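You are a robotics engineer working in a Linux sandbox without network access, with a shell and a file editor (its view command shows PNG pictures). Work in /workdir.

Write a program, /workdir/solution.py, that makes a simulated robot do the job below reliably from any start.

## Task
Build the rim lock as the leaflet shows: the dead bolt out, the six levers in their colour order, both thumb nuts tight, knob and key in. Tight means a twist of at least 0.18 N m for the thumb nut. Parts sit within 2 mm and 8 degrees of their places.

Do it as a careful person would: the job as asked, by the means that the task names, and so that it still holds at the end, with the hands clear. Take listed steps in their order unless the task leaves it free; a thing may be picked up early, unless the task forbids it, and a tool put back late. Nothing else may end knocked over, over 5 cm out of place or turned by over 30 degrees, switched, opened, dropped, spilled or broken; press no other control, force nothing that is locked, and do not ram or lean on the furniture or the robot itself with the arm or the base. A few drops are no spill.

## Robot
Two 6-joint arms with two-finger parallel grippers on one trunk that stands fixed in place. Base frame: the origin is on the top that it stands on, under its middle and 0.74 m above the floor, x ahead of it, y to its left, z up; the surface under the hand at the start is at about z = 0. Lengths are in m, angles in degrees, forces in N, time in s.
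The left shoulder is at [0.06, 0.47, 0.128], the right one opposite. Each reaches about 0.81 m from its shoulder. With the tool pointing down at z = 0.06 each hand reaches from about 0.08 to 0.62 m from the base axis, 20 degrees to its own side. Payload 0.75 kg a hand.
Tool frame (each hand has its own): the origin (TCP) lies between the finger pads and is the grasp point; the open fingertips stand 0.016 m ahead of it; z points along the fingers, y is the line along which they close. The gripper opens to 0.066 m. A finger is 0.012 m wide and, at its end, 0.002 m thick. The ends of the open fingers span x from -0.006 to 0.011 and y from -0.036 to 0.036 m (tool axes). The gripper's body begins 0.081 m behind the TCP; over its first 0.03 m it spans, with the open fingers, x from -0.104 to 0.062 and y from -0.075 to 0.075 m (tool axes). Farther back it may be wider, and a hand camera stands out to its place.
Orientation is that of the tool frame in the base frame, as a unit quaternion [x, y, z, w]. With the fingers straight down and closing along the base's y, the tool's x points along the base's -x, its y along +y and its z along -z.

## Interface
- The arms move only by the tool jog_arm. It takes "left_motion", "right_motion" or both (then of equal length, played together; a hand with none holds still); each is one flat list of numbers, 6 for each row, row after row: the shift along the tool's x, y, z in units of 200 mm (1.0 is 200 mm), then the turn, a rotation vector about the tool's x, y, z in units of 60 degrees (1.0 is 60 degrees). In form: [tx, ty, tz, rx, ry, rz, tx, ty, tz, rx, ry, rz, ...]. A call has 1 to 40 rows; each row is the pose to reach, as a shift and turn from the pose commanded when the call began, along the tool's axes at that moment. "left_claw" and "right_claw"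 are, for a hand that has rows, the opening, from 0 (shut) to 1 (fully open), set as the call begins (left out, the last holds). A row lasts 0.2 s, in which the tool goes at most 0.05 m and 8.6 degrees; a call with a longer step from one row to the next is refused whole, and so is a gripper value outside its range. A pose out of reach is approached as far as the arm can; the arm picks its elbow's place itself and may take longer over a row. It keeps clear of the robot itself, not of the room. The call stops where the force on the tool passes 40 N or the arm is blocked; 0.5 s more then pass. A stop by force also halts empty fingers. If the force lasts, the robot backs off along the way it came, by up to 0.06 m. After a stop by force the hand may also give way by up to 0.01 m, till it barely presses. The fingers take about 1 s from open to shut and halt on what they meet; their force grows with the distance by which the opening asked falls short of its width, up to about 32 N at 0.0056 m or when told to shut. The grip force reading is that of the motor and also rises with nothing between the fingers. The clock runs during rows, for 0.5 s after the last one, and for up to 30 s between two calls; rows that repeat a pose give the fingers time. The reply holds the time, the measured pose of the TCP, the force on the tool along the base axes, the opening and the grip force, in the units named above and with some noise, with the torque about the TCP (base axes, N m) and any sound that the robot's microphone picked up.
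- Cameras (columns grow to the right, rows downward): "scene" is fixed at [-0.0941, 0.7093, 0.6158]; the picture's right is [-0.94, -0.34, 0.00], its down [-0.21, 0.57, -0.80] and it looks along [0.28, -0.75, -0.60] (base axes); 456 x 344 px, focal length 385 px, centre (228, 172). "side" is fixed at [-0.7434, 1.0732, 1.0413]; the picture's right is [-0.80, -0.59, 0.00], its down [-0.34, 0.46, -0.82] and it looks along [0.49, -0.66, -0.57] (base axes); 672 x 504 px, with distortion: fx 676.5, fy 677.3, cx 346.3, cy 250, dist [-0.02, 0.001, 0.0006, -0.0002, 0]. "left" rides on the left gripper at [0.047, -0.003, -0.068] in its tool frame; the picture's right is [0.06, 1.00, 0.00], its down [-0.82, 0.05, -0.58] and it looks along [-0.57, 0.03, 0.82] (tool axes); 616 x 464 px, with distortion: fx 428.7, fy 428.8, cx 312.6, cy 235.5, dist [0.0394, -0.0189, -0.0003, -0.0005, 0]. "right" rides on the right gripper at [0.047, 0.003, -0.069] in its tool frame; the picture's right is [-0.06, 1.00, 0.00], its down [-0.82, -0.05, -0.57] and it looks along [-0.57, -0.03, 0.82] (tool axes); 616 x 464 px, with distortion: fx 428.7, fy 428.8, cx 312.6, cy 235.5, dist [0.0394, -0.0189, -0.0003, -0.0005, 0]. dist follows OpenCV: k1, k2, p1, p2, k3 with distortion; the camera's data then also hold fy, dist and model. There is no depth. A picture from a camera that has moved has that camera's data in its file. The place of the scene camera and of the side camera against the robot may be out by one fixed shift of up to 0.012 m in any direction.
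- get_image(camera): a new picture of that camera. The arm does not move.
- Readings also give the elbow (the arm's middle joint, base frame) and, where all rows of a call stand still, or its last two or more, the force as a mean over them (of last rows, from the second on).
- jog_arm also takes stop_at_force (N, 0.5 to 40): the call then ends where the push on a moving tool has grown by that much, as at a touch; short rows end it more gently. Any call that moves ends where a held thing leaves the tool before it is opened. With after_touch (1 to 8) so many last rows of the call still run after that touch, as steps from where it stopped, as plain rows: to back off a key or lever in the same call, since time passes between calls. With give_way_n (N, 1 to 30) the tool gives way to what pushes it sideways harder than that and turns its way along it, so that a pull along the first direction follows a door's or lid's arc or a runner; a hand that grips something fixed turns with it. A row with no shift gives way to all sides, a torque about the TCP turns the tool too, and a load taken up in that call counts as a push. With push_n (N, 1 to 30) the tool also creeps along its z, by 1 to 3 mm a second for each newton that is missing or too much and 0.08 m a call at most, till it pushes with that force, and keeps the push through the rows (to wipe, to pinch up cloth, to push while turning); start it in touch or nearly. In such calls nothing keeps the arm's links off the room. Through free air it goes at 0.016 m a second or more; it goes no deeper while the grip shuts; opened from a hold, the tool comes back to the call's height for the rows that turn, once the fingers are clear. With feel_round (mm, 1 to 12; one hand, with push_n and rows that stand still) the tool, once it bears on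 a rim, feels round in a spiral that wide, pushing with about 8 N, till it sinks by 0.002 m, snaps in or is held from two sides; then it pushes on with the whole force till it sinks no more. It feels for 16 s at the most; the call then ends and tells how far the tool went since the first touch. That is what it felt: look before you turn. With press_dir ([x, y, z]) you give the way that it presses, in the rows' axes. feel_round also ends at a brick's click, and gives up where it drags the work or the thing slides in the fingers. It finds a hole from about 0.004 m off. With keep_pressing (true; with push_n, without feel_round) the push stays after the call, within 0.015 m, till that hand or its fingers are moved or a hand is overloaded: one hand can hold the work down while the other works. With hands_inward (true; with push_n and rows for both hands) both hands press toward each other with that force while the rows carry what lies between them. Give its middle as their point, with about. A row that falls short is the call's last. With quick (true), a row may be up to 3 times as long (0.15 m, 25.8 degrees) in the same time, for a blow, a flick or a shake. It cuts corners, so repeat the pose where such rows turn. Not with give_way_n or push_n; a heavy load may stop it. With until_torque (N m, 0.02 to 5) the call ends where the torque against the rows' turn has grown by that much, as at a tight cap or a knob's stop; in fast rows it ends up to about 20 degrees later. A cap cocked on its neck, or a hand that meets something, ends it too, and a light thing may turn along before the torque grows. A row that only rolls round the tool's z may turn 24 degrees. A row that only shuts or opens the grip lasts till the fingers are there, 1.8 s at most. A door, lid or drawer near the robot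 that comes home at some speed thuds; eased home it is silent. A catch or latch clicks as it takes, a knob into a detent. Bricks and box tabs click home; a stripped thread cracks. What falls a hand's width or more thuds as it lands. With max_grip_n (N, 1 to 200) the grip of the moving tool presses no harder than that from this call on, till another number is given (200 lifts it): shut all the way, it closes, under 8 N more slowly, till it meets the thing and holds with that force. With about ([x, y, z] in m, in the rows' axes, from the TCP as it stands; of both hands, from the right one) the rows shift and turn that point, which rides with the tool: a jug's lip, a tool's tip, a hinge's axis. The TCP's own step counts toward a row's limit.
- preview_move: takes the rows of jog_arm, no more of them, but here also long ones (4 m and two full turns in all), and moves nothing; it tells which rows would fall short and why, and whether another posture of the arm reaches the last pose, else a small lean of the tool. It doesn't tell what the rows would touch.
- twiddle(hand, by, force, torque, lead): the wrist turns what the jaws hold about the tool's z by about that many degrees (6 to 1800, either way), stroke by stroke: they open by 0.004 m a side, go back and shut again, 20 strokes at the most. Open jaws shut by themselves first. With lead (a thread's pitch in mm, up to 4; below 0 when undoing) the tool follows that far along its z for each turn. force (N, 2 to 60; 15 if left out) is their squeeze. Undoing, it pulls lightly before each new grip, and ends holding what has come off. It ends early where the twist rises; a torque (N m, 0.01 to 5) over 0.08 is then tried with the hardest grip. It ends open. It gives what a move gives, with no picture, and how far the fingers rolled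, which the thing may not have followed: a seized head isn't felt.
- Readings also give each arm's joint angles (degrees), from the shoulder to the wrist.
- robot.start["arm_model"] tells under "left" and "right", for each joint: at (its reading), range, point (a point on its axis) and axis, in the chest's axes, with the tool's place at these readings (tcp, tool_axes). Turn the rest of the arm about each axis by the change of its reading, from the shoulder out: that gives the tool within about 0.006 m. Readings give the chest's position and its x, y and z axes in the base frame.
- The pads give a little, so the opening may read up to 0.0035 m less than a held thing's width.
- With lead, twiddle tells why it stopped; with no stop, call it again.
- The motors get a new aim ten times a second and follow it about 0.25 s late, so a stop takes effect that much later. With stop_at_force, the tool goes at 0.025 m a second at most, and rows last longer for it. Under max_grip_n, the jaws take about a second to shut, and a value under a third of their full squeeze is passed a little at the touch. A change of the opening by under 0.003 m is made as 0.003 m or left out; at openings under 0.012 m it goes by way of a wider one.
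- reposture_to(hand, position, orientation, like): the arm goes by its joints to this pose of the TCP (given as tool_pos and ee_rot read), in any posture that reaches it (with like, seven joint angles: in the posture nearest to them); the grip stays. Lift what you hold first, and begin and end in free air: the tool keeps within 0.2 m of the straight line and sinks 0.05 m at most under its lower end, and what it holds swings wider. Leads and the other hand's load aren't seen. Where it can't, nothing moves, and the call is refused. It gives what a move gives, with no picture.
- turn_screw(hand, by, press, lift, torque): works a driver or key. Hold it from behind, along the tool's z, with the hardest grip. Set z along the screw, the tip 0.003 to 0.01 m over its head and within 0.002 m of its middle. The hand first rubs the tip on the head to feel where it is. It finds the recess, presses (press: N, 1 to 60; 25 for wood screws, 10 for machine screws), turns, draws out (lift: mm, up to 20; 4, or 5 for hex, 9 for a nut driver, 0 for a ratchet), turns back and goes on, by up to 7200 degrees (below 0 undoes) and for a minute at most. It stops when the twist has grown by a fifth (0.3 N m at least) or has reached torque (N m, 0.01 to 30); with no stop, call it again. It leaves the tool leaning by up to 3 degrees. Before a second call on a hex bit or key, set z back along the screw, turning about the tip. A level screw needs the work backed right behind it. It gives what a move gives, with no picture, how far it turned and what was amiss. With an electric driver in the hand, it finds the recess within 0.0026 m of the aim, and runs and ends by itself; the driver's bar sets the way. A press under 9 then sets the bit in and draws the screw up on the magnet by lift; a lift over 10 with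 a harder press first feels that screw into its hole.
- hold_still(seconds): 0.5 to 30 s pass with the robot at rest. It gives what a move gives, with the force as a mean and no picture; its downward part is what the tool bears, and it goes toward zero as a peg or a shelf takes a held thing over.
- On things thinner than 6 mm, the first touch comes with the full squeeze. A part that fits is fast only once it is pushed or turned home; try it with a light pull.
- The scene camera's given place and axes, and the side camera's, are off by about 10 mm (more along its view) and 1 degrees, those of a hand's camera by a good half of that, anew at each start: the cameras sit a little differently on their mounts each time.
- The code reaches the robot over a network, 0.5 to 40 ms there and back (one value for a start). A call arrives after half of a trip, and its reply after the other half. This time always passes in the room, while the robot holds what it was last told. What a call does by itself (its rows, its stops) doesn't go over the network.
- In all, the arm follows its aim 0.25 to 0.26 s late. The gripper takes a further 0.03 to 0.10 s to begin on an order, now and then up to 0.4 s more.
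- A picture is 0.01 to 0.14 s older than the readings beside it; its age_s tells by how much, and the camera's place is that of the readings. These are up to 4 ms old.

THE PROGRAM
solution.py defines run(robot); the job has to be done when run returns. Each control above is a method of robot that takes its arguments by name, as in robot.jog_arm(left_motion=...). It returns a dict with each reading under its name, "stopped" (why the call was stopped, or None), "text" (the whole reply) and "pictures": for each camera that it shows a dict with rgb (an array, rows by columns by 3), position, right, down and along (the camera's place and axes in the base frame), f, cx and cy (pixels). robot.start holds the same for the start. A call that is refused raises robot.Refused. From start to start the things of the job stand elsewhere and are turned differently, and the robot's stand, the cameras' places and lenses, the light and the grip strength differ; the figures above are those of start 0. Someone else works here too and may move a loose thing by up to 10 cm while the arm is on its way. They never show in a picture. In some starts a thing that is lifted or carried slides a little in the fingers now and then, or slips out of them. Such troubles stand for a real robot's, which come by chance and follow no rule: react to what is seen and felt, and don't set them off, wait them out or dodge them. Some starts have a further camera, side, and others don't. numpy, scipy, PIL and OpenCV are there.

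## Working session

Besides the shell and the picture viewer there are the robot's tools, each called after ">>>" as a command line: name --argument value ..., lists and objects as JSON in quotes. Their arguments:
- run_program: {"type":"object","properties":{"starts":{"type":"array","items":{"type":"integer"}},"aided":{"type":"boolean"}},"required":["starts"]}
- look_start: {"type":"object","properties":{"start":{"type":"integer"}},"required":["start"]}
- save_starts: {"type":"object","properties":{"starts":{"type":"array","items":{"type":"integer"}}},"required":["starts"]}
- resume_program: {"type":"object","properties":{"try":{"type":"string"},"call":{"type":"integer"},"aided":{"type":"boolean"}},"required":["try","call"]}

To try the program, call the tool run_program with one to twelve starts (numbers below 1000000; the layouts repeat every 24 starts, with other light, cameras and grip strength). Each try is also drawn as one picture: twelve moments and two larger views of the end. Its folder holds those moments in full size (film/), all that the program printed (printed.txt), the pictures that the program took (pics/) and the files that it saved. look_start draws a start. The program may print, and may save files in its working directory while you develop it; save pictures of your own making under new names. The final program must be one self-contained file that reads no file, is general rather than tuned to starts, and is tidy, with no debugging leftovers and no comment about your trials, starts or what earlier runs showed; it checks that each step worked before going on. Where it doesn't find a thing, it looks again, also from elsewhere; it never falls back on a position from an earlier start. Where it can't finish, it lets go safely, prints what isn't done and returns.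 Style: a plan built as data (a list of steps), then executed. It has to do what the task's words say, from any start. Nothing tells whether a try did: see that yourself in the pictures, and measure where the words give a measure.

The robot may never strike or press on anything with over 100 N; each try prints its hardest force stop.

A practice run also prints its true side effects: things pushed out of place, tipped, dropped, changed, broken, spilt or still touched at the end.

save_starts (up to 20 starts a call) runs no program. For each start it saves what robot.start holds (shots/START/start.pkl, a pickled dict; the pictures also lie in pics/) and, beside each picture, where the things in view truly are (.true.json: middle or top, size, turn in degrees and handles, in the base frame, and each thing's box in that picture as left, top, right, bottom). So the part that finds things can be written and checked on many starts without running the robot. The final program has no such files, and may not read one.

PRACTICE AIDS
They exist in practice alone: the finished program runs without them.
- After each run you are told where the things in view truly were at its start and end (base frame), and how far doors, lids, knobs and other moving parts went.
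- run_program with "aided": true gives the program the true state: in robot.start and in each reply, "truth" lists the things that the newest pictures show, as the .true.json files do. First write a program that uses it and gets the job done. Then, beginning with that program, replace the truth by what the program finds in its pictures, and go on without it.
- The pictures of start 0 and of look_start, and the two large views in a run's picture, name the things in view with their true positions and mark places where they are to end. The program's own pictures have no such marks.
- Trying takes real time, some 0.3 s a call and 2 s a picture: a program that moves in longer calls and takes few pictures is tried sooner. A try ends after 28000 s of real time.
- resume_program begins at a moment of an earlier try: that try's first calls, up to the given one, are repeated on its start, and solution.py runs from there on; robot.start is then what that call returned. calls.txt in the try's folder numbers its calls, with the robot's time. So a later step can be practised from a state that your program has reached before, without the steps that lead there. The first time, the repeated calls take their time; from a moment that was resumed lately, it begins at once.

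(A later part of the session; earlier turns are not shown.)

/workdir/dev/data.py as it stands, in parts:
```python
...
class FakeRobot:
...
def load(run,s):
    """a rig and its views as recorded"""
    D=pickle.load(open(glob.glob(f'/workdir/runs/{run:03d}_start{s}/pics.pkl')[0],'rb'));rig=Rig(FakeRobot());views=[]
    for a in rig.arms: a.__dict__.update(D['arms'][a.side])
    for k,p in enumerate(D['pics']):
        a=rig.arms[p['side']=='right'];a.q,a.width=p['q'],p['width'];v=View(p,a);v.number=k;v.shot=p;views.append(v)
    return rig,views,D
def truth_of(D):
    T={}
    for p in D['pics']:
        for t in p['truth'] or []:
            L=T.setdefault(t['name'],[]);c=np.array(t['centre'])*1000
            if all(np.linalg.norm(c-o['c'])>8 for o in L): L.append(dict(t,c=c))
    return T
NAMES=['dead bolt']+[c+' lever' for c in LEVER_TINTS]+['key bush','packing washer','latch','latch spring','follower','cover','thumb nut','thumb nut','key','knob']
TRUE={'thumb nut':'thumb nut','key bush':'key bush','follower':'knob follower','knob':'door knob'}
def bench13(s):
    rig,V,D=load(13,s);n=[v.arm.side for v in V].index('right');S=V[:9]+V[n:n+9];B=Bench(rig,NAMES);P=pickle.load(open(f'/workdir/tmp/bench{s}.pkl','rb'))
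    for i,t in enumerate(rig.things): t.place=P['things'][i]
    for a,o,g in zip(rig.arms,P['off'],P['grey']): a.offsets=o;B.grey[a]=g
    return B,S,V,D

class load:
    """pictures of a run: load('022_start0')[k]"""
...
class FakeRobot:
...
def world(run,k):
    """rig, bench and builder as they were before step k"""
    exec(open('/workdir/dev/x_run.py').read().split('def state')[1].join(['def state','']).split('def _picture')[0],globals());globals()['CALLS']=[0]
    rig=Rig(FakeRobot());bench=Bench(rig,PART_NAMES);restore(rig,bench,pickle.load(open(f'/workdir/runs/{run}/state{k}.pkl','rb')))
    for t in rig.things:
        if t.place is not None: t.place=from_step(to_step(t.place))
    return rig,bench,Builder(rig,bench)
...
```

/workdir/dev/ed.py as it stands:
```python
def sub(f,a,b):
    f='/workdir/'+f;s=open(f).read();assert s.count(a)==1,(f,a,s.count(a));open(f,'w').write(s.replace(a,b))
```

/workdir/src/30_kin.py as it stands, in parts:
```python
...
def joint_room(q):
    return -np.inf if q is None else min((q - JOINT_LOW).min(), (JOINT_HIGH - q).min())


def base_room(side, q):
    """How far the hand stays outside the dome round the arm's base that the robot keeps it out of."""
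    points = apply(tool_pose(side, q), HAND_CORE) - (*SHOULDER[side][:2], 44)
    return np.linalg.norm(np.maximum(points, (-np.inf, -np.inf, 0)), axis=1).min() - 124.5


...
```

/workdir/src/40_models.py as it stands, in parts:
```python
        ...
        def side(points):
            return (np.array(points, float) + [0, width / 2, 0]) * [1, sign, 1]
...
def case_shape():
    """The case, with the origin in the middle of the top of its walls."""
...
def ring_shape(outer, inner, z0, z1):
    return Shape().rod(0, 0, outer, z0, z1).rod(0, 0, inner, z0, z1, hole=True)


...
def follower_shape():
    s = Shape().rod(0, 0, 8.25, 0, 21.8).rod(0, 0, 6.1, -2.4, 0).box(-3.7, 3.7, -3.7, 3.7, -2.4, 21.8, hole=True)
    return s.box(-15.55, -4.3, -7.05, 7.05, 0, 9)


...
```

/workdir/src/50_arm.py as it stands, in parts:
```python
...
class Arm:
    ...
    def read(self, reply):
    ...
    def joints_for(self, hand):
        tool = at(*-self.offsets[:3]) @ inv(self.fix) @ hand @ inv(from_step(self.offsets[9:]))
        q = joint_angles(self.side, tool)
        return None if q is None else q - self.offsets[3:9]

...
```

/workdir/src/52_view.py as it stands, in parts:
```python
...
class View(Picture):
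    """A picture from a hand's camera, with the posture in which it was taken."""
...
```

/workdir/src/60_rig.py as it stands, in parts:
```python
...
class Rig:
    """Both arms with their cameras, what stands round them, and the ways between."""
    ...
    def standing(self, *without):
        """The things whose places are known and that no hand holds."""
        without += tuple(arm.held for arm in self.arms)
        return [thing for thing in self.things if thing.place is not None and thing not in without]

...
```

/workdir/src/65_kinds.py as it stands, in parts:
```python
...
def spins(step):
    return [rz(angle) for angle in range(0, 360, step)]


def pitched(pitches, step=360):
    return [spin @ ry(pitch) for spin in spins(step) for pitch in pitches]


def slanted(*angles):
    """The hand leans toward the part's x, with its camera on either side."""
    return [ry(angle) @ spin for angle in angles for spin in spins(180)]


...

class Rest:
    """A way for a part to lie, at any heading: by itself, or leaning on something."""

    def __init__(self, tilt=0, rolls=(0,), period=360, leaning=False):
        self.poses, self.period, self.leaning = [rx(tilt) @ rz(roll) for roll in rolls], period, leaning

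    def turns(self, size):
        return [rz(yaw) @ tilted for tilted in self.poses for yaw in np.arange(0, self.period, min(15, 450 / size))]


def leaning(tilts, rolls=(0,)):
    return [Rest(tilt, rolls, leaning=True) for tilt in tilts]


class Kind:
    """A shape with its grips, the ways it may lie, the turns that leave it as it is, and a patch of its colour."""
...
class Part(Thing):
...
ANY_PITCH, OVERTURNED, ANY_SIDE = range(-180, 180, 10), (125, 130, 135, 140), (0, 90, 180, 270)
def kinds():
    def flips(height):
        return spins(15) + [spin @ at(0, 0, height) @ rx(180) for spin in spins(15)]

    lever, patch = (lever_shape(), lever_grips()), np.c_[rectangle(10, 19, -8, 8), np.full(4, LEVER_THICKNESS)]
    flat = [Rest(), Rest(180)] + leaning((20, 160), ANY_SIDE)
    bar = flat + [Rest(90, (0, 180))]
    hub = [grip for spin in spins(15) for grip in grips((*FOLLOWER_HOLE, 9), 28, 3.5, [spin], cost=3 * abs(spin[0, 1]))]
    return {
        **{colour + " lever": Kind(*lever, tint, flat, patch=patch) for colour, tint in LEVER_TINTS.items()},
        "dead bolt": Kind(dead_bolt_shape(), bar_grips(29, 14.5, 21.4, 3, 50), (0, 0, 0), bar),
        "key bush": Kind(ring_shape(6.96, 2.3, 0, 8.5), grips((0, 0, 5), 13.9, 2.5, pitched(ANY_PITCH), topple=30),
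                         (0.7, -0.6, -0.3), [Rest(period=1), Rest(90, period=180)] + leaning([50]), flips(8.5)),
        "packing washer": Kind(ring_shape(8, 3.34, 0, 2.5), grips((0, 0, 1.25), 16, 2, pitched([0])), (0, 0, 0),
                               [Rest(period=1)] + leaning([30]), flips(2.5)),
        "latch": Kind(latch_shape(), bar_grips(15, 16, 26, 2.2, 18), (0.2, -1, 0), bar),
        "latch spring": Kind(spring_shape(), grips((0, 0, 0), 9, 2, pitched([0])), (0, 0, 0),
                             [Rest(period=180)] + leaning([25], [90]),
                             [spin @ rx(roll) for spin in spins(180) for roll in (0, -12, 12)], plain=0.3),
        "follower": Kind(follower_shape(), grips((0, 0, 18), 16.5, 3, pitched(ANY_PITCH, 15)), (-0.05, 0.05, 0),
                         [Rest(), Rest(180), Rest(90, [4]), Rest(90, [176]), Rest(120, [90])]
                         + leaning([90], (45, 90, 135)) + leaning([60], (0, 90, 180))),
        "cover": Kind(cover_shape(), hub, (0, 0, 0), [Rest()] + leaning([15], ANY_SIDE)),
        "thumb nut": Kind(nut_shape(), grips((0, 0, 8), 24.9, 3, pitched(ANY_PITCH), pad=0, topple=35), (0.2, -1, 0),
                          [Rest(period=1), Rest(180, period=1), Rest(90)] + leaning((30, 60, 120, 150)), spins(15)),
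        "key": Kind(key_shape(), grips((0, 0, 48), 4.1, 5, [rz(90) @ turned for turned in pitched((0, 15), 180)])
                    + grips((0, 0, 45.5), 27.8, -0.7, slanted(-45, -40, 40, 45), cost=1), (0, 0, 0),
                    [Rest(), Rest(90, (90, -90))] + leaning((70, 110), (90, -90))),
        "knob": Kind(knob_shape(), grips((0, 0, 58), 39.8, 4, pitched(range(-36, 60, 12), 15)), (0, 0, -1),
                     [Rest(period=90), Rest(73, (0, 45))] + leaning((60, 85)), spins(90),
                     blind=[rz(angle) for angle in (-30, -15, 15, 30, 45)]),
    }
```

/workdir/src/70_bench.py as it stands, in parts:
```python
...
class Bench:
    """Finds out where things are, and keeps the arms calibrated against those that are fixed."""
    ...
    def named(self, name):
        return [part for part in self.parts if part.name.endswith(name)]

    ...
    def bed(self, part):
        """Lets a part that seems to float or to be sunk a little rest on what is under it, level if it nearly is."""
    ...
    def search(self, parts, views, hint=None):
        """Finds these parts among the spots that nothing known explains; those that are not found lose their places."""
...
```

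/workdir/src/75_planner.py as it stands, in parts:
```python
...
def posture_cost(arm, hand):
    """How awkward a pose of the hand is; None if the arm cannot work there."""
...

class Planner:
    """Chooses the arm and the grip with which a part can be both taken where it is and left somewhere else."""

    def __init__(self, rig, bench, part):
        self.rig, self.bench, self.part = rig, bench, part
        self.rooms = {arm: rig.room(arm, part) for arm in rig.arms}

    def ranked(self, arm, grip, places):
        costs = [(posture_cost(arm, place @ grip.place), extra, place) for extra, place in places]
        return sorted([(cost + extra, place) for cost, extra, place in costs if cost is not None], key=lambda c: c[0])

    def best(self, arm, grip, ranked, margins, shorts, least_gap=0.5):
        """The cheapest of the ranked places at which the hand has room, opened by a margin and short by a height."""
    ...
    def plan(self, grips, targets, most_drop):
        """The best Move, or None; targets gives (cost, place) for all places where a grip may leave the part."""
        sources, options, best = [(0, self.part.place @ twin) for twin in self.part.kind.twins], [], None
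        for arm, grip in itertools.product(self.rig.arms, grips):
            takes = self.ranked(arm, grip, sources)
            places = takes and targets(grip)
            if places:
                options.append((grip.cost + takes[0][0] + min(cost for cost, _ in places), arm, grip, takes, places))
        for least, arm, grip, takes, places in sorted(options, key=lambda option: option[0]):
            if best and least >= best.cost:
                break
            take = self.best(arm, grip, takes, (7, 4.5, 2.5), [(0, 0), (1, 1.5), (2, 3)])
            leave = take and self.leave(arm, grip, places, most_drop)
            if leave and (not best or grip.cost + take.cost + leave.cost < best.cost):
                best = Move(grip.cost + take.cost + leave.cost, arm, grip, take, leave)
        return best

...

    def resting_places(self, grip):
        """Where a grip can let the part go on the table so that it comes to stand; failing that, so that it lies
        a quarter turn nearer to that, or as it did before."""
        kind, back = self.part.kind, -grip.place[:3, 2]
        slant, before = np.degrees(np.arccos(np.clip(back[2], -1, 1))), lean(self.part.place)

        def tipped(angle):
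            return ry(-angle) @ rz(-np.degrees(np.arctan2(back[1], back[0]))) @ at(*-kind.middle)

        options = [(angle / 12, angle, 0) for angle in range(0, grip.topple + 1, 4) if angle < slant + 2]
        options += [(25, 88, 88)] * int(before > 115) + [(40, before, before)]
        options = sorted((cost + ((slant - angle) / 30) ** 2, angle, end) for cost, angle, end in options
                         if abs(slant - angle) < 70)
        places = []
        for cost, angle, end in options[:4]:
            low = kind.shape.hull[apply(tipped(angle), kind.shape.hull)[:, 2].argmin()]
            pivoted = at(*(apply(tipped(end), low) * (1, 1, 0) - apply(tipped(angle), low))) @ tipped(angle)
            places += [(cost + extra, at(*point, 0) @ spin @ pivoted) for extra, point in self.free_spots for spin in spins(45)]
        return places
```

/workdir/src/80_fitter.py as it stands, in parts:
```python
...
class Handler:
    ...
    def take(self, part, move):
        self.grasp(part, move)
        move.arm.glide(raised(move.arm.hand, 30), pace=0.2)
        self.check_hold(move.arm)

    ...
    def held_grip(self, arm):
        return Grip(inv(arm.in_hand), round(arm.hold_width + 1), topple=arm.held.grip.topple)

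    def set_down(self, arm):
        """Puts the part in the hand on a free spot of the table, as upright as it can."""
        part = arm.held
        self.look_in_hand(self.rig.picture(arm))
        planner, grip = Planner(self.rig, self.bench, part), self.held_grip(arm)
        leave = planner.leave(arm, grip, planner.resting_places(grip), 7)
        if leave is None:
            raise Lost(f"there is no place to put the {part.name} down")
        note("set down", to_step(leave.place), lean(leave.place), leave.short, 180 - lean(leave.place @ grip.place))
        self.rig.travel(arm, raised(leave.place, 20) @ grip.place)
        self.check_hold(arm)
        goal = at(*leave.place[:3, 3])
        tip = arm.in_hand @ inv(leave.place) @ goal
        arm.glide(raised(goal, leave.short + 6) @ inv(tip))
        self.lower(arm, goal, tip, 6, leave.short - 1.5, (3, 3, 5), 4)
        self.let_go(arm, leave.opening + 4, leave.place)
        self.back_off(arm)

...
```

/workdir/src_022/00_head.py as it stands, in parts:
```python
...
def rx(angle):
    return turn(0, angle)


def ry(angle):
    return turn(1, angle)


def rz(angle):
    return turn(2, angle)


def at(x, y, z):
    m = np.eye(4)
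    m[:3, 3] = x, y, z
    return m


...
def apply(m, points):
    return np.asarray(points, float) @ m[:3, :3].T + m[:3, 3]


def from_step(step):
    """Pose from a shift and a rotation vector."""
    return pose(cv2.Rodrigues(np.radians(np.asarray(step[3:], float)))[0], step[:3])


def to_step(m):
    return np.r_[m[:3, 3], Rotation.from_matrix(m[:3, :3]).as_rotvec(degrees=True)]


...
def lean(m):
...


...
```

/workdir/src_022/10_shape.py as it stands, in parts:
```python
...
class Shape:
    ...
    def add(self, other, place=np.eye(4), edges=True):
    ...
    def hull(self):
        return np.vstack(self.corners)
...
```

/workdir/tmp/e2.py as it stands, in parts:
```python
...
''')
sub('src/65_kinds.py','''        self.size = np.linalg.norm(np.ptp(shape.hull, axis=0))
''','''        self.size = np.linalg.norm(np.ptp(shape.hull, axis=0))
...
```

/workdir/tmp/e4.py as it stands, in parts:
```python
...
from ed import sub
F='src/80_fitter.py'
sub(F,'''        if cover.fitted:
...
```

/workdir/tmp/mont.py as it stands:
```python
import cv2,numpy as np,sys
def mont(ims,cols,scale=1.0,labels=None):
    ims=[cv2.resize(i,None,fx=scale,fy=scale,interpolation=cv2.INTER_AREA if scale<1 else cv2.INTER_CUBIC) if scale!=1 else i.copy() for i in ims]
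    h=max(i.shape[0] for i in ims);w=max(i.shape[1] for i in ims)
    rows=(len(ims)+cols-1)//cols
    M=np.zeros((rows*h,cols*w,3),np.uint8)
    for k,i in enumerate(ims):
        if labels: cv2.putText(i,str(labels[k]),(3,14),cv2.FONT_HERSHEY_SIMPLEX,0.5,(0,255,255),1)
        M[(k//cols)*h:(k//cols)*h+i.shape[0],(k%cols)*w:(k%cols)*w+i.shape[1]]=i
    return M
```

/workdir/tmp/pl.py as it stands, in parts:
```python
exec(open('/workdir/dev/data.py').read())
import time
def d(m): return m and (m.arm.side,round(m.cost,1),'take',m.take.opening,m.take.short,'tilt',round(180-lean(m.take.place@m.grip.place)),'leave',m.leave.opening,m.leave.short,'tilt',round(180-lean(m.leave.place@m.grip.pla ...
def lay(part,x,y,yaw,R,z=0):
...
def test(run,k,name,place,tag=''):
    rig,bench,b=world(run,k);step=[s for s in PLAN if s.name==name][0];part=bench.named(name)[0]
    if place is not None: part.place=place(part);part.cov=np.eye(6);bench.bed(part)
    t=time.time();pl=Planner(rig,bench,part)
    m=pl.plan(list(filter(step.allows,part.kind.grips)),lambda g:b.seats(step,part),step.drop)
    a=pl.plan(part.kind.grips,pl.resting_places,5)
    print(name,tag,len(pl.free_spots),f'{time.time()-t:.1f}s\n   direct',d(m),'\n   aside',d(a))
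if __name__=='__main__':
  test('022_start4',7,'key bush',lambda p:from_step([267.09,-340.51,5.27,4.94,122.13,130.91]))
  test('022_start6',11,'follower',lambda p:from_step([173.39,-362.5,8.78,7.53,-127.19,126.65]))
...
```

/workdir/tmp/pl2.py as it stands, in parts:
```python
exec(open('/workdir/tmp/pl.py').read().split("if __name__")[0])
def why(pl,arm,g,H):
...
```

```bash
cd /workdir && cat dev/lib.py | head -20; cat > tmp/reg.py <<'E'
exec(open('/workdir/dev/data.py').read())
import time,sys
def note(*a): pass
def ld13(s):
    D=pickle.load(open(f'/workdir/runs/013_start{s}/pics.pkl','rb'));rig=Rig(FakeRobot());V=[]
    for a in rig.arms: a.__dict__.update(D['arms'][a.side])
    for k,p in enumerate(D['pics']):
        a=rig.arms[p['side']=='right'];a.q,a.width=p['q'],p['width'];v=View(p,a);V.append(v)
    n=[v.arm.side for v in V].index('right');S=V[:9]+V[n:n+9]
    B=Bench(rig,NAMES);P=pickle.load(open(f'/workdir/tmp/bench{s}.pkl','rb'))
    for t,p in zip(rig.things,P['things']): t.place=p
    for h,b in zip(B.holders,B.boards): h.place=b.place
    for a,o,g in zip(rig.arms,P['off'],P['grey']): a.offsets=o;B.grey[a]=g
    B.case.shape=case_shape()
    return B,S,V,D
for s in map(int,sys.argv[1:]):
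    B,S,V,D=ld13(s);T=truth_of(D)
    parts=[p for p in B.parts if p.name in TRUE];t=time.process_time()
    for p in parts: p.place=None
    r=B.search(parts,S)
    out=[]
    for p in parts:
        if p.place is None: out.append(p.name+':None');continue
        c=apply(p.place,p.kind.middle);tr=min([x for n,L in T.items() if TRUE[p.name] in n for x in L],key=lambda x:np.linalg.norm(x['c']-c))
        out.append(f"{p.name}:{np.linalg.norm(tr['c']-c):.0f}mm m{r[p].merit:.2f} lean{lean(p.place):.0f}/{tr['tilt']:.0f}")
    print(s,f'{time.process_time()-t:.0f}s',' | '.join(out),flush=True)
E
(python3 tmp/reg.py 6 12 13 16 17 > tmp/reg1.txt 2>&1 &) ; python3 tmp/reg.py 19 20 22 23 4; sleep 20; cat tmp/reg1.txt
```

```text
import glob,pickle,json,sys,os
for _f in sorted(glob.glob('/workdir/src/[0-9]*.py')):
    exec(compile(open(_f).read(),_f,'exec'))
sys.path.insert(0,'/workdir/tmp')
from mont import mont
np.set_printoptions(precision=2,suppress=True,linewidth=220)
def overlay(pic,items,scale=2,crop=None,gain=None,blockers=()):
    im=pic.rgb[:,:,::-1]
    if gain is None: gain=min(3,235/np.percentile(im,98))
    im=np.clip(im*gain,0,255).astype(np.uint8)
    im=cv2.resize(im,None,fx=scale,fy=scale,interpolation=cv2.INTER_CUBIC)
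    allp=[]
    for k,(sh,M) in enumerate(items):
        i,a=pic.visible(sh,M,blockers)
        if not len(i): continue
        _,px,_=pic.outline(sh,M,i,a); allp.append(px)
        for u in px: cv2.circle(im,tuple(np.round(((u+.5)*scale-.5)*16).astype(int)),12,[(0,0,255),(0,255,0),(255,0,255),(255,255,0)][k%4],-1,cv2.LINE_AA,4)
    if crop=='auto' and allp:
        a=np.vstack(allp); crop=(max(0,a[:,0].min()-15),max(0,a[:,1].min()-15),a[:,0].max()+15,a[:,1].max()+15)
    if crop is not None and crop!='auto':
Traceback (most recent call last):
  File "/workdir/tmp/reg.py", line 20, in <module>
    r=B.search(parts,S)
  File "/workdir/src/70_bench.py", line 264, in search
    spots = [(*spot, view) for view in views for spot in view.spots(known, supports)]
                                                         ~~~~~~~~~~^^^^^^^^^^^^^^^^^
  File "/workdir/src/52_view.py", line 73, in spots
    free = self.clear(seen, self.blockers([t for t in things if t not in supports], 2.5))
                            ~~~~~~~~~~~~~^^^^^^^^^^^^^^^^^^^^^^^^^^^^^^^^^^^^^^^^^^^^^^^
  File "/workdir/src/52_view.py", line 18, in blockers
    pixels = self.project(apply(back @ thing.place, thing.shape.hull))
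                                ~~~~~^~~~~~~~~~~~~
ValueError: matmul: Input operand 1 does not have enough dimensions (has 0, gufunc core with signature (n?,k),(k,m?)->(n?,m?) requires 1)Traceback (most recent call last):
  File "/workdir/tmp/reg.py", line 20, in <module>
    r=B.search(parts,S)
  File "/workdir/src/70_bench.py", line 264, in search
    spots = [(*spot, view) for view in views for spot in view.spots(known, supports)]
                                                         ~~~~~~~~~~^^^^^^^^^^^^^^^^^
  File "/workdir/src/52_view.py", line 73, in spots
    free = self.clear(seen, self.blockers([t for t in things if t not in supports], 2.5))
                            ~~~~~~~~~~~~~^^^^^^^^^^^^^^^^^^^^^^^^^^^^^^^^^^^^^^^^^^^^^^^
  File "/workdir/src/52_view.py", line 18, in blockers
    pixels = self.project(apply(back @ thing.place, thing.shape.hull))
                                ~~~~~^~~~~~~~~~~~~
ValueError: matmul: Input operand 1 does not have enough dimensions (has 0, gufunc core with signature (n?,k),(k,m?)->(n?,m?) requires 1)
```

```bash
cd /workdir && cat src/52_view.py; python3 - <<'E'
import pickle
P=pickle.load(open('tmp/bench19.pkl','rb'));print([None if p is None else p.shape for p in P['things']],len(P['things']))
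E
```

```text
# ---------------------------------------------------------------- views

class View(Picture):
    """A picture from a hand's camera, with the posture in which it was taken."""

    def __init__(self, shot, arm):
        super().__init__(shot)
        self.arm, self.q, self.fix, self.width = arm, arm.q, arm.fix, round(arm.width, 1)

    @property
    def camera(self):
        return self.fix @ self.arm.chain(self.q)[-1] @ self.arm.camera

    def blockers(self, things, margin=-0.1):
        """The fingers and the things, as far as they are in this picture."""
        found, back = [(fingers_bulk(self.width), inv(self.arm.camera), 1.5)], inv(self.camera)
        for thing in things:
            pixels = self.project(apply(back @ thing.place, thing.shape.hull))
            if np.all(pixels.max(axis=0) > 0) and np.all(pixels.min(axis=0) < self.size):
                found.append((thing.shape, back @ thing.place, margin))
        return found

    def ground(self, pixels, height=0.0):
        """Where the rays through the pixels meet a level plane."""
        camera = self.camera
        rays = self.rays(pixels) @ camera[:3, :3].T
        return camera[:3, 3] + rays * ((height - camera[2, 3]) / np.minimum(rays[..., 2:], -0.05))

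    def locate(self, shape, guess, cov, blockers):
        """The best fit of a shape near a guessed place in the room; its place is given in the camera."""
        prior = inv(self.camera) @ guess
        doubt = np.sqrt(cov.diagonal()[:3].max()) * self.focal[0] / max(np.linalg.norm(prior[:3, 3]), 60)
        starts = [prior]
        if doubt > 2:
            starts += [place for _, place in self.slide(shape, prior, 2 * int(min(1.5 * doubt, 30)), blockers, 3)]
        fits = [self.fit(shape, start, cov, blockers, 6 if doubt < 12 else 12, prior) for start in starts]

        def merit(fit):
            away = to_step(inv(prior) @ fit.place)
            return fit.score - 0.002 * away @ np.linalg.solve(cov, away)
        return max(fits, key=merit)

    def observe(self, shape, guess, cov, blockers):
        """The place of a shape and its covariance once this picture is taken in, and the fit behind them."""
        fit = self.locate(shape, guess, cov, blockers)
        eye = inv(fit.place)[:3, 3] - shape.hull.mean(axis=0)
        # a slight error in a shape's size makes a large one in its distance
        ray = np.r_[eye, 0, 0, 0] * shape.vague / np.linalg.norm(np.ptp(shape.hull, axis=0))
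        damping = np.linalg.inv(np.eye(6) + fit.info @ np.outer(ray, ray))
        pull = fit.pull + fit.info @ to_step(inv(guess) @ self.camera @ fit.place)
        cov = np.linalg.inv(np.linalg.inv(cov) + damping @ fit.info)
        return guess @ from_step(cov @ damping @ pull), cov, fit

    def shows(self, shape, place, blockers):
        """How much of the near side of a shape at this place is in sight."""
        place = inv(self.camera) @ place
        if np.linalg.norm(place[:3, 3]) > SIGHT:
            return 0.0
        index, along = shape.seen_from(inv(place)[:3, 3], most=120)
        return self.clear(apply(place, shape.points(index, along)), blockers).sum() / max(len(index), 1)

    def tint(self, points):
        """Redness, blueness and brightness, as logarithms, of what shows within the outline of points in the room."""
        outline = cv2.convexHull(self.project(apply(inv(self.camera), points)).clip(-1e4, 1e4).astype(np.int32))
        mask = cv2.fillConvexPoly(np.zeros(self.rgb.shape[:2], np.uint8), outline, 1) > 0
        r, g, b = np.log(self.rgb[mask] + 6).T if mask.any() else np.zeros((3, 1))
        return np.median([r - g, b - g, g], axis=1)

    def spots(self, things, supports):
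        """Where unexplained edges run in several directions, on the table or the supports, as (strength, pixel)."""
        pixels = np.stack(np.meshgrid(*(np.arange(1.5, n, 4) for n in self.size)), axis=-1)
        seen = apply(inv(self.camera), self.ground(pixels, 3.0)).reshape(-1, 3)
        free = self.clear(seen, self.blockers([t for t in things if t not in supports], 2.5))
        free = (free & (np.linalg.norm(seen, axis=1) < SIGHT)).reshape(pixels.shape[:2]).astype(np.uint8)
        free = cv2.resize(cv2.erode(free, None), self.size, interpolation=cv2.INTER_NEAREST)
        for thing in supports:
            place = inv(self.camera) @ thing.place
            edges = thing.shape.edges[np.unique(self.visible(thing.shape, place, self.blockers(supports))[0])]
            for ends in apply(place, edges[:, :2]):
                if ends[:, 2].min() > 20:
                    cv2.line(free, *self.project(ends).astype(int).tolist(), 0, 6)
        xx, xy, yy = (np.sum(self.slopes[i] * self.slopes[j], axis=2) for i, j in ((0, 0), (0, 1), (1, 1)))
        tensor = np.dstack([xx, xy, yy]) * (free / (xx + yy + (6 * self.faint) ** 2))[..., None]
        found = []
        for sigma in (7, 18):
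            xx, xy, yy = cv2.split(cv2.GaussianBlur(tensor, (0, 0), sigma))
            lesser = sigma * (xx + yy - np.hypot(xx - yy, 2 * xy))
            peaks = np.argwhere((lesser > 0.7) & (lesser >= cv2.dilate(lesser, np.ones((3 * sigma,) * 2))))
            found += [(lesser[y, x], np.array([x, y], float)) for y, x in peaks]
        found.sort(key=lambda spot: -spot[0])
        return [spot for k, spot in enumerate(found) if all(np.linalg.norm(spot[1] - other) > 18 for _, other in found[:k])]

    def share(self, shape, fit):
        """How much of the shape's near side this picture shows."""
        return fit.count / max(len(shape.seen_from(inv(fit.place)[:3, 3])[0]), 1)

    def hunt(self, shape, places, reach, cell, cov, things, tries=4):
        """The best fit of a shape that lies like one of the places, anywhere within reach of them."""
        centre = np.mean([apply(place, shape.hull).mean(axis=0) for place in places], axis=0)
        size = np.linalg.norm(np.ptp(shape.hull, axis=0)) / 2
        chart, blockers = Chart([self], centre, reach + 1.2 * size, cell, things), self.blockers(things)
        matches = chart.sweep(shape, places, reach, keep=1)[:tries]
        pixels = 3 * cell * self.focal[0] / np.linalg.norm(centre - chart.eye)
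        fits = [self.fit(shape, inv(self.camera) @ place, cov, blockers, max(6, 2 * pixels)) for _, place in matches]
        return max(fits, key=lambda fit: fit.score * min(1, self.share(shape, fit) / 0.6))

Traceback (most recent call last):
  File "<stdin>", line 2, in <module>
AttributeError: 'int' object has no attribute 'shape'
```

```bash
cd /workdir && python3 - <<'E'
import pickle,numpy as np
P=pickle.load(open('tmp/bench19.pkl','rb'));print(type(P['things']),{k:(None if v is None else v[:3,3].round()) for k,v in P['things'].items()})
E
```

```text
<class 'dict'> {0: array([0., 0., 0.]), 1: array([182., -12.,  32.]), 2: array([399., -17.,   0.]), 3: array([ 121., -232.,   12.]), 4: array([ 91., 217.,  12.]), 5: array([288., 256.,  12.]), 6: array([ 320., -248.,   12.]), 7: array([  68., -191.,   20.]), 8: array([ 93., 198.,  20.]), 9: array([ 21., 286.,  20.]), 10: array([150., 207.,  20.]), 11: array([ 78., 295.,  20.]), 12: array([ 36., 189.,  20.]), 13: array([135., 303.,  20.]), 14: None, 15: array([ 176., -300.,   20.]), 16: array([ 124., -198.,   20.]), 17: array([  57., -296.,   16.]), 18: None, 19: array([287., 256.,  22.]), 20: None, 21: None, 22: array([ 183., -233.,   12.]), 23: None}
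```

```bash
cd /workdir && python3 - <<'E'
s=open('tmp/reg.py').read()
s=s.replace("for t,p in zip(rig.things,P['things']): t.place=p","for k,t in enumerate([t for t in rig.things if t is not B.jig][:24]): t.place=P['things'][k]\n    B.jig.place=B.case.place")
open('tmp/reg.py','w').write(s)
E
(python3 tmp/reg.py 6 12 13 16 17 > tmp/reg1.txt 2>&1 &) ; python3 tmp/reg.py 19 20 22 23 4; sleep 15; cat tmp/reg1.txt
```

```text
19 21s key bush:7mm m0.50 lean3/0 | follower:180mm m0.52 lean82/90 | thumb nut:3mm m0.80 lean1/0 | thumb nut:3mm m0.78 lean1/0 | knob:4mm m0.57 lean1/0
20 10s key bush:4mm m0.64 lean7/0 | follower:2mm m0.87 lean0/0 | thumb nut:4mm m0.75 lean2/0 | thumb nut:3mm m0.71 lean60/58 | knob:1mm m0.64 lean0/0
22 11s key bush:5mm m0.78 lean1/0 | follower:4mm m0.69 lean1/0 | thumb nut:5mm m0.79 lean0/0 | thumb nut:331mm m0.78 lean2/0 | knob:3mm m0.60 lean0/0
23 14s key bush:4mm m0.47 lean81/90 | follower:4mm m0.69 lean1/0 | thumb nut:135mm m0.81 lean1/0 | thumb nut:4mm m0.77 lean1/0 | knob:1mm m0.65 lean0/0
6 28s key bush:8mm m0.85 lean2/0 | follower:8mm m0.41 lean79/90 | thumb nut:385mm m0.77 lean2/0 | thumb nut:7mm m0.76 lean1/0 | knob:8mm m0.58 lean0/0
12 40s key bush:2mm m0.56 lean84/90 | follower:2mm m0.46 lean90/90 | thumb nut:76mm m0.82 lean1/0 | thumb nut:3mm m0.82 lean0/0 | knob:2mm m0.33 lean0/0Traceback (most recent call last):
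  File "/workdir/tmp/reg.py", line 18, in <module>
    B,S,V,D=ld13(s);T=truth_of(D)
            ~~~~^^^
  File "/workdir/tmp/reg.py", line 9, in ld13
    n=[v.arm.side for v in V].index('right');S=V[:9]+V[n:n+9]
ValueError: 'right' is not in list
```

```bash
cd /workdir && cat tmp/reg1.txt; python3 - <<'E'
import json,glob
for s in (19,22,23,6,12):
    seen=set()
    for f in glob.glob(f'shots/{s}/pics/*.true.json'):
        d=json.load(open(f));d=d if isinstance(d,list) else d.get('things',d)
        for t in d:
            if any(k in t['name'] for k in('nut','follower')): seen.add((t['name'],tuple(round(x*1000) for x in t.get('centre',t.get('middle')))))
    print(s,sorted(seen))
E
sed -i 's/out.append(f"{p.name}:{np/out.append(f"{p.name}{c.round()}:{np/' tmp/reg.py; python3 tmp/reg.py 19 22
```

```text
6 28s key bush:8mm m0.85 lean2/0 | follower:8mm m0.41 lean79/90 | thumb nut:385mm m0.77 lean2/0 | thumb nut:7mm m0.76 lean1/0 | knob:8mm m0.58 lean0/0
12 40s key bush:2mm m0.56 lean84/90 | follower:2mm m0.46 lean90/90 | thumb nut:76mm m0.82 lean1/0 | thumb nut:3mm m0.82 lean0/0 | knob:2mm m0.33 lean0/0
13 9s key bush:13mm m0.41 lean2/0 | follower:6mm m0.64 lean1/0 | thumb nut:5mm m0.76 lean179/180 | thumb nut:85mm m0.75 lean1/180 | knob:6mm m0.67 lean2/0
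16 10s key bush:3mm m0.78 lean4/0 | follower:2mm m0.73 lean3/0 | thumb nut:3mm m0.72 lean1/0 | thumb nut:4mm m0.70 lean1/0 | knob:4mm m0.72 lean0/0
17 24s key bush:10mm m0.85 lean2/0 | follower:8mm m0.44 lean81/90 | thumb nut:10mm m0.76 lean0/0 | thumb nut:186mm m0.65 lean1/0 | knob:9mm m0.68 lean1/0
19 [('knob follower', (-16, -307, 8)), ('thumb nut', (292, -62, 7)), ('thumb nut', (306, 49, 7))]
22 [('knob follower', (68, 275, 12)), ('thumb nut', (244, 83, 7))]
23 [('knob follower', (238, -387, 12)), ('thumb nut', (235, -166, 7))]
6 [('knob follower', (171, -373, 8)), ('thumb nut', (262, -11, 7))]
12 [('knob follower', (-28, -155, 8)), ('thumb nut', (269, -72, 7))]
19 20s key bush[ 158. -386.   -2.]:7mm m0.50 lean3/0 | follower[ 144. -391.   11.]:180mm m0.52 lean82/90 | thumb nut[305.  47.   4.]:3mm m0.80 lean1/0 | thumb nut[291. -64.   4.]:3mm m0.78 lean1/0 | knob[ 356. -265.   32.]:4mm m0.57 lean1/0
22 12s key bush[-83. -21.   3.]:5mm m0.78 lean1/0 | follower[ 64. 274.  11.]:4mm m0.69 lean1/0 | thumb nut[240.  83.   5.]:5mm m0.79 lean0/0 | thumb nut[-70. 188.   5.]:331mm m0.78 lean2/0 | knob[-38. 272.  34.]:3mm m0.60 lean0/0
```

```bash
cd /workdir && cat src/30_kin.py | sed -n 1,60p; cat > tmp/q.py <<'E'
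exec(open('/workdir/tmp/pl2.py').read().split("if __name__=='__main__':\n  dbg")[0])
rig,bench,b=world('022_start6',11)
for t in rig.things: print(t.name,None if t.place is None else to_step(t.place).round(0),end=' ; ')
part=bench.named('follower')[0];part.place=from_step([173.39,-362.5,8.78,7.53,-127.19,126.65]);part.cov=np.eye(6);bench.bed(part);pl=Planner(rig,bench,part)
print(part.place.round(2))
n=0
for g in part.kind.grips:
    H=part.place@g.place
    if lean(H)<120: continue
    for arm in rig.arms[1:]:
        q=arm.joints_for(H)
        print(round(g.pitch),round(180-lean(H)),None if q is None else (round(joint_room(q)),round(base_room(arm.side,q))),posture_cost(arm,H),why(pl,arm,g,H))
E
python3 tmp/q.py
```

```text
# ---------------------------------------------------------------- arm geometry

SHOULDER = {"left": (60, 470, 128), "right": (60, -470, 128)}
JOINT_SIGN = {"left": np.array([-1, 1, 1, -1, 1, -1]), "right": np.ones(6)}
JOINT_LOW = np.array([-175, -104, 2, -175, 6, -175])  # the wrist is kept bent one way
JOINT_HIGH = np.array([175, 70, 178, 175, 126, 175])
ELBOW_OFFSET, UPPER_ARM, FOREARM, HAND = 59.5, 300.0, 300.0, 199.7
HAND_CORE = [*itertools.product((-21, 0, 21), (-54, -27, 0, 27, 54), (-45, -75)), (0, 28, 12), (0, -28, 12)]
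DOWN = ry(180)


def links(side, q):
    """The frame behind each joint, and last the tool's."""
    frames = [at(*SHOULDER[side]) @ rz(q[0])]
    for step in (ry(q[1]), at(ELBOW_OFFSET, 0, UPPER_ARM) @ ry(q[2]), at(0, 0, FOREARM) @ rz(q[3]),
                 ry(q[4]), rz(q[5]), at(0, 0, HAND)):
        frames.append(frames[-1] @ step)
    return frames


def tool_pose(side, q):
    return links(side, q)[-1]


def joint_angles(side, tool):
    """Joint angles for a tool pose, with the elbow up and the wrist bent down; None when out of reach."""
    wrist = tool[:3, 3] - HAND * tool[:3, 2] - SHOULDER[side]
    upper = np.hypot(ELBOW_OFFSET, UPPER_ARM)
    cosine = (wrist @ wrist - upper ** 2 - FOREARM ** 2) / (2 * upper * FOREARM)
    if abs(cosine) > 1:
        return None
    bend, offset = np.arccos(cosine), np.arctan2(ELBOW_OFFSET, UPPER_ARM)
    rise = np.arctan2(np.hypot(*wrist[:2]), wrist[2]) - np.arctan2(FOREARM * np.sin(bend), upper + FOREARM * cosine)
    q = np.degrees([np.arctan2(wrist[1], wrist[0]), rise - offset, bend + offset])
    w = (rz(q[0]) @ ry(q[1] + q[2]))[:3, :3].T @ tool[:3, :3]
    return np.r_[q, np.degrees([np.arctan2(w[1, 2], w[0, 2]), np.arccos(np.clip(w[2, 2], -1, 1)),
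                                np.arctan2(w[2, 1], -w[2, 0])])]


def joint_room(q):
    return -np.inf if q is None else min((q - JOINT_LOW).min(), (JOINT_HIGH - q).min())


def base_room(side, q):
    """How far the hand stays outside the dome round the arm's base that the robot keeps it out of."""
    points = apply(tool_pose(side, q), HAND_CORE) - (*SHOULDER[side][:2], 44)
    return np.linalg.norm(np.maximum(points, (-np.inf, -np.inf, 0)), axis=1).min() - 124.5


def joint_rates(frames, place):
    """The step of a thing that rides on the tool, in its own axes, for a degree of each joint."""
    back = inv(place)
    return np.array([carry(back @ f)[:, 3 + axis] for f, axis in zip(frames, (2, 1, 1, 2, 1, 2))]).T


stand [0. 0. 0. 0. 0. 0.] ; case [189.  -8.  34.  -0.  -0. -90.] ; jig [189.  -9.  34.   0.   0. -90.] ; leaflet [430.   3.   0.  -0.  -0. -91.] ; parts board [  94. -234.   12.    0.    0.  -89.] ; lever board [  95.  239.   12.   -0.   -0. -102.] ; cover block [299. 214.  12.   0.   0. -73.] ; peg strip [ 289. -233.   12.    0.    0.   90.] ; dead bolt [183. -24.  11.  -0.   0. -91.] ; red lever [183.  26.  14.  -0.  -0. -90.] ; white lever [183.  25.  17.  -0.   0. -92.] ; blue lever [183.  26.  19.  -0.   0. -90.] ; black lever [183.  26.  22.  -0.   0. -90.] ; green lever [183.  26.  24.  -0.   0. -90.] ; purple lever [183.  25.  27.  -0.   0. -90.] ; key bush [159.  -6.  11.  -0.  -0. -90.] ; packing washer [183.  26.  29.  -0.  -0. -90.] ; latch [217. -39.  11.  -0.  -0. -91.] ; latch spring [218.  22.  23.  -0.  -0. -90.] ; follower [ 174. -364.    6.   -2.  107. -144.] ; cover [299. 214.  22.   0.   0. -73.] ; thumb nut [267. -10.   0.  -0.   0.  -3.] ; thumb nut [ 252. -396.   -1.   -2.   -0.    4.] ; key [ 156. -228.   12.    0.    0.  -89.] ;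 knob [ 365. -302.   -0.   -0.    0.   -1.] ; holders [  94. -234.   12.    0.    0.  -89.] ; holders [  95.  239.   12.   -0.   -0. -102.] ; holders [299. 214.  12.   0.   0. -73.] ; [[  -1.     -0.06    0.05  173.39]
 [  -0.06    0.     -1.   -362.5 ]
 [   0.06   -1.     -0.01    8.36]
 [   0.      0.      0.      1.  ]]
-80 49 (42, 7) None -4.3 thumb nut/13
-70 52 (40, 7) 4.031677293808568 -4.9 stand/14
-60 55 (37, 1) None -13.1 stand/14
-50 60 (35, -7) None -22.5 stand/14
-80 35 (35, -1) None -1.7 stand/7
-70 39 (32, -9) None -2.3 stand/7
-60 44 (30, -16) None -2.8 stand/7
-50 51 (29, -24) None -3.1 stand/7
-40 58 (27, -31) None -12.1 stand/14
-80 21 (27, -20) None 0.7 stand/7
-70 27 (24, -27) None 0.0 stand/7
-60 35 (23, -33) None -2.9 stand/14
-50 44 (22, -39) None -8.1 stand/14
-40 53 (21, -45) None -11.9 stand/14
-90 4 (22, -30) None 4.5 stand/7
-80 11 (19, -37) None -1.3 stand/14
-70 21 (16, -43) None -8.5 stand/14
-60 31 (15, -48) None -16.2 stand/14
-50 40 (14, -52) None -23.7 stand/14
-40 50 (15, -57) None -25.8 stand/14
-90 11 (14, -43) None -6.7 stand/16
-80 15 (11, -50) None -24.8 stand/14
-70 23 (8, -58) None -34.5 stand/14
-60 32 (7, -65) None -35.5 stand/14
-50 42 (7, -69) None -41.7 stand/14
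-40 51 (0, -69) None -41.7 stand/14
-100 28 (14, -40) None -3.0 stand/14
-90 26 (8, -52) None -19.6 stand/14
-80 28 (3, -65) None -53.6 stand/16
-70 33 (0, -75) None -73.0 stand/16
-60 39 (-2, -78) None -73.0 stand/16
-50 47 (1, -77) None -63.5 stand/14
-40 55 (5, -76) None -63.5 stand/14
-100 42 (11, -43) None -17.9 stand/15
-90 41 (5, -57) None -22.5 stand/15
-80 42 (-1, -69) None -53.7 stand/16
-70 45 (-7, -78) None -93.7 stand/16
-60 50 (-8, -79) None -105.2 stand/16
-50 55 (-4, -79) None -75.6 stand/16
-110 58 (18, -30) None -31.6 parts board/14
-100 57 (12, -42) None -26.0 stand/15
-90 56 (6, -56) None -39.0 stand/15
-80 57 (0, -68) None -51.0 stand/16
-70 59 (-4, -76) None -80.9 stand/16
50 60 (35, -13) None -25.6 stand/14
60 55 (37, -4) None -15.5 stand/14
70 52 (39, 2) None -6.6 stand/14
80 49 (41, 2) None -4.3 thumb nut/6
90 49 (44, 1) None -4.3 thumb nut/6
40 58 (27, -36) None -29.8 stand/17
50 51 (28, -29) None -7.6 stand/17
60 44 (30, -21) None -2.8 stand/0
70 39 (32, -13) None -2.3 stand/0
80 35 (34, -5) None -1.7 stand/0
90 34 (37, -4) None -1.1 stand/0
40 53 (21, -48) None -25.0 stand/17
50 44 (22, -43) None -8.7 stand/14
60 35 (22, -38) None -4.5 stand/14
70 27 (24, -31) None 0.0 stand/0
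80 21 (26, -24) None 0.7 stand/0
90 19 (29, -16) None 1.5 stand/0
40 50 (16, -59) None -26.5 stand/14
50 40 (15, -55) None -24.4 stand/14
60 31 (15, -51) None -19.8 stand/14
70 21 (16, -47) None -9.2 stand/14
80 11 (18, -41) None -3.7 stand/14
90 4 (21, -34) None 4.5 stand/0
100 10 (25, -26) None 3.7 stand/0
40 51 (10, -68) None -41.7 stand/14
50 42 (8, -70) None -41.7 stand/14
60 32 (7, -68) None -35.2 stand/14
70 23 (7, -62) None -34.6 stand/14
80 15 (10, -55) None -30.0 stand/14
90 11 (14, -48) None -12.2 stand/16
100 15 (12, -40) None -4.0 stand/14
40 55 (6, -75) None -63.5 stand/14
50 47 (1, -77) None -63.5 stand/14
60 39 (-1, -79) None -73.0 stand/16
70 33 (-1, -79) None -73.0 stand/16
80 28 (2, -71) None -60.8 stand/16
90 26 (5, -58) None -32.8 stand/17
100 28 (13, -46) None -35.3 stand/17
110 32 (16, -37) None -34.0 stand/17
50 55 (-2, -78) None -75.9 stand/14
60 50 (-7, -81) None -98.0 stand/16
70 45 (-7, -80) None -100.9 stand/16
80 42 (-2, -75) None -60.9 stand/16
90 41 (4, -64) None -59.6 stand/17
100 42 (10, -50) None -60.6 stand/17
110 45 (16, -38) None -46.4 stand/17
120 49 (22, -29) None -21.1 stand/17
70 59 (-5, -79) None -83.4 stand/16
80 57 (-1, -74) None -58.2 stand/16
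90 56 (5, -63) None -44.2 stand/17
100 57 (11, -49) None -50.1 stand/17
110 58 (17, -37) None -46.3 stand/17
```

```bash
cd /workdir && cat dev/ed.py && python3 - <<'E'
exec(open('dev/ed.py').read())
f='src/75_planner.py'
s=open(f).read()
a=s.index('    def resting_places(self, grip):')
s=s[:a]+'''    def resting_places(self, grip):
        """Where a grip can let the part go on the table, as (cost, place)."""
        kind, back = self.part.kind, -grip.place[:3, 2]

        def tipped(angle):
            return ry(-angle) @ rz(-np.degrees(np.arctan2(back[1], back[0]))) @ at(*-kind.middle)

        places = []
        for cost, angle, end in ways_down(grip, lean(self.part.place))[:4]:
            low = kind.shape.hull[apply(tipped(angle), kind.shape.hull)[:, 2].argmin()]
            pivoted = at(*(apply(tipped(end), low) * (1, 1, 0) - apply(tipped(angle), low))) @ tipped(angle)
            places += [(cost + extra, at(*point, 0) @ spin @ pivoted) for extra, point in self.free_spots for spin in spins(45)]
        return places

    def handy(self, place):
        """Whether the part, lying so, can be taken with a grip that brings it nearer to standing."""
        sources = [(0, place @ twin) for twin in self.part.kind.twins]
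        grips = [grip for grip in self.part.kind.grips if any(end < lean(place) - 20 for *_, end in ways_down(grip, lean(place)))]
        return any(self.best(arm, grip, self.ranked(arm, grip, sources), [4.5], SKIMS, 2)
                   for arm in self.rig.arms for grip in grips)

    def put_aside(self, arm, grip):
        """How to leave the part on the table so that it stands, or else so that the next grip can make it stand."""
        places, tried = self.resting_places(grip), []
        while len(tried) < 25 and (leave := self.leave(arm, grip, places, 7)):
            if lean(leave.place) < grip.topple + 1 or self.handy(leave.place):
                return leave
            places = [(cost, place) for cost, place in places if place is not leave.place]
            tried.append(leave)
        return tried[0] if tried else None


'''
s=s.replace('''class Planner:''','''def ways_down(grip, before):
    """The ways in which a grip can put down a part that leant so before, best first, as (cost, its lean when let go,
    its lean at rest): so that it comes to stand, so that it lies a quarter turn nearer to that, or as it lay."""
    slant = 180 - lean(grip.place)
    ways = [(angle / 12, angle, 0) for angle in range(0, grip.topple + 1, 4) if angle < slant + 2]
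    ways += [(25, 88, 88)] * int(before > 115 and grip.topple > 0) + [(40, before, before)]
    return sorted((cost + ((slant - angle) / 30) ** 2, angle, end) for cost, angle, end in ways if abs(slant - angle) < 70)


class Planner:''')
s=s.replace("(7, 4.5, 2.5), [(0, 0), (1, 1.5), (2, 3)])","(7, 4.5, 2.5), SKIMS)")
s=s.replace("Reach = ","SKIMS = (0, 0), (1, 1.5), (2, 3)  # how far the fingers may stay short of a grip, and at what cost\nReach = ")
open(f,'w').write(s)
sub('src/80_fitter.py','''        planner, grip = Planner(self.rig, self.bench, part), self.held_grip(arm)
        leave = planner.leave(arm, grip, planner.resting_places(grip), 7)
''','''        grip = self.held_grip(arm)
        leave = Planner(self.rig, self.bench, part).put_aside(arm, grip)
''')
E
grep -n "def lean" -A4 src/00_head.py; cat src/00_head.py | sed -n 1,102p
```

```text
def sub(f,a,b):
    f='/workdir/'+f;s=open(f).read();assert s.count(a)==1,(f,a,s.count(a));open(f,'w').write(s.replace(a,b))
95:def lean(m):
96-    return np.degrees(np.arccos(np.clip(m[2, 2], -1, 1)))
97-
98-
99-def wrap(angle, period=360):
"""Builds the rim lock as its leaflet shows.  Lengths are in mm and angles in degrees."""
import collections
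import functools
import itertools

import cv2
import numpy as np
from scipy.optimize import least_squares
from scipy.spatial import ConvexHull
from scipy.spatial.transform import Rotation


# ---------------------------------------------------------------- poses

def turn(axis, angle):
    c, s = np.cos(np.radians(angle)), np.sin(np.radians(angle))
    i, j = (axis + 1) % 3, (axis + 2) % 3
    m = np.eye(4)
    m[i, i], m[i, j], m[j, i], m[j, j] = c, -s, s, c
    return m


def rx(angle):
    return turn(0, angle)


def ry(angle):
    return turn(1, angle)


def rz(angle):
    return turn(2, angle)


def at(x, y, z):
    m = np.eye(4)
    m[:3, 3] = x, y, z
    return m


def pose(rotation, position):
    m = at(*position)
    m[:3, :3] = rotation[:3, :3]
    return m


def inv(m):
    return pose(m[:3, :3].T, -m[:3, :3].T @ m[:3, 3])


def apply(m, points):
    return np.asarray(points, float) @ m[:3, :3].T + m[:3, 3]


def from_step(step):
    """Pose from a shift and a rotation vector."""
    return pose(cv2.Rodrigues(np.radians(np.asarray(step[3:], float)))[0], step[:3])


def to_step(m):
    return np.r_[m[:3, 3], Rotation.from_matrix(m[:3, :3]).as_rotvec(degrees=True)]


def line(start, end, spacing=15):
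    """Poses on the straight way from one pose to another, without the first."""
    step = to_step(inv(start) @ end)
    count = int(np.ceil(max(np.linalg.norm(step[:3]) / spacing, np.linalg.norm(step[3:]) / 10, 1e-6)))
    return [start @ from_step(step * (k + 1) / count) for k in range(count)]


def raised(place, height):
    return at(0, 0, height) @ place


def carry(m):
    """Matrix that takes a small step in a thing's axes to the axes in which it has the pose m."""
    a = np.zeros((6, 6))
    a[:3, :3] = a[3:, 3:] = m[:3, :3]
    a[:3, 3:] = np.radians(np.cross(m[:3, 3], m[:3, :3].T).T)
    return a


def spread(*sigmas):
    return np.diag(np.square(np.array(sigmas, float)))


def unit(v):
    return v / np.maximum(np.linalg.norm(v, axis=-1, keepdims=True), 1e-12)


def heading(m):
    return np.degrees(np.arctan2(m[1, 0], m[0, 0]))


def lean(m):
    return np.degrees(np.arccos(np.clip(m[2, 2], -1, 1)))


def wrap(angle, period=360):
    return (angle + period / 2) % period - period / 2
```

```bash
cd /workdir && python3 - <<'E'
exec(open('dev/ed.py').read())
sub('src/75_planner.py',"int(before > 115 and grip.topple > 0)","int(before > 115)")
f='src/65_kinds.py'
sub(f,'''class Rest:''','''def end_grips(middle, length, turns):
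    """Grips on the ends of a round part that lies on its side, which serve only to move it."""
    return grips((0, 0, middle), length, 2.5, [turned @ rx(90) @ spin for turned in turns for spin in spins(180)],
                 cost=3, topple=0)


class Rest:''')
sub(f,'''        "key bush": Kind(ring_shape(6.96, 2.3, 0, 8.5), grips((0, 0, 5), 13.9, 2.5, pitched(ANY_PITCH), topple=30),
                         (0.7, -0.6, -0.3), [Rest(period=1), Rest(90, period=180)] + leaning([50]), flips(8.5)),''',
'''        "key bush": Kind(ring_shape(6.96, 2.3, 0, 8.5),
                         grips((0, 0, 5), 13.9, 2.5, pitched(ANY_PITCH), topple=30) + end_grips(4.25, 8.5, spins(360)),
                         (0.7, -0.6, -0.3), [Rest(period=1), Rest(90, period=180)] + leaning([50]), flips(8.5)),''')
sub(f,'''        "follower": Kind(follower_shape(), grips((0, 0, 18), 16.5, 3, pitched(ANY_PITCH, 15)), (-0.05, 0.05, 0),
                         [Rest(),''','''        "follower": Kind(follower_shape(),
                         grips((0, 0, 18), 16.5, 3, pitched(ANY_PITCH, 15)) + end_grips(9.7, 24.2, spins(15)), (-0.05, 0.05, 0),
                         [Rest(),''')
sub(f,'''slanted(-45, -40, 40, 45), cost=1), (0, 0, 0),''','''slanted(-45, -40, 40, 45), cost=1)
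                    + grips((0, 0, 49.5), 27.8, 1.7, slanted(-90, 90), cost=3), (0, 0, 0),''')
s=open('tmp/pl.py').read()
s=s.replace("""'\\n   aside',d(a))""","XX")
s=s.replace("""    print(name,tag,len(pl.free_spots),f'{time.time()-t:.1f}s\\n   direct',d(m),'\\n   aside',d(a))""",
"""    t1=time.time();r=a and pl.put_aside(a.arm,a.grip)
    print(name,tag,len(pl.free_spots),f'{t1-t:.1f}s {time.time()-t1:.1f}s | direct',d(m),'| aside',d(a),r and (round(lean(r.place)),r.place[:2,3].round(),lean(r.place)>a.grip.topple+1 and pl.handy(r.place)))""")
s=s.replace("def d(m): return m and (m.arm.side,round(m.cost,1),'take',m.take.opening,m.take.short,'tilt',round(180-lean(m.take.place@m.grip.place)),'leave',m.leave.opening,m.leave.short,'tilt',round(180-lean(m.leave.place@m.grip.place)),'lean',round(lean(m.leave.place)),m.leave.place[:2,3].round())",
"def d(m): return m and f'{m.arm.side[0]} c{m.cost:.0f} w{m.grip.width} take({m.take.opening:.0f},{m.take.short},t{180-lean(m.take.place@m.grip.place):.0f}) leave({m.leave.opening:.0f},{m.leave.short},t{180-lean(m.leave.place@m.grip.place):.0f},l{lean(m.leave.place):.0f})'")
open('tmp/pl.py','w').write(s)
E
python3 tmp/pl.py
```

```text
  File "/workdir/tmp/pl.py", line 12
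    print(name,tag,len(pl.free_spots),f'{time.time()-t:.1f}s\n   direct',d(m),XX
         ^
SyntaxError: '(' was never closed
```

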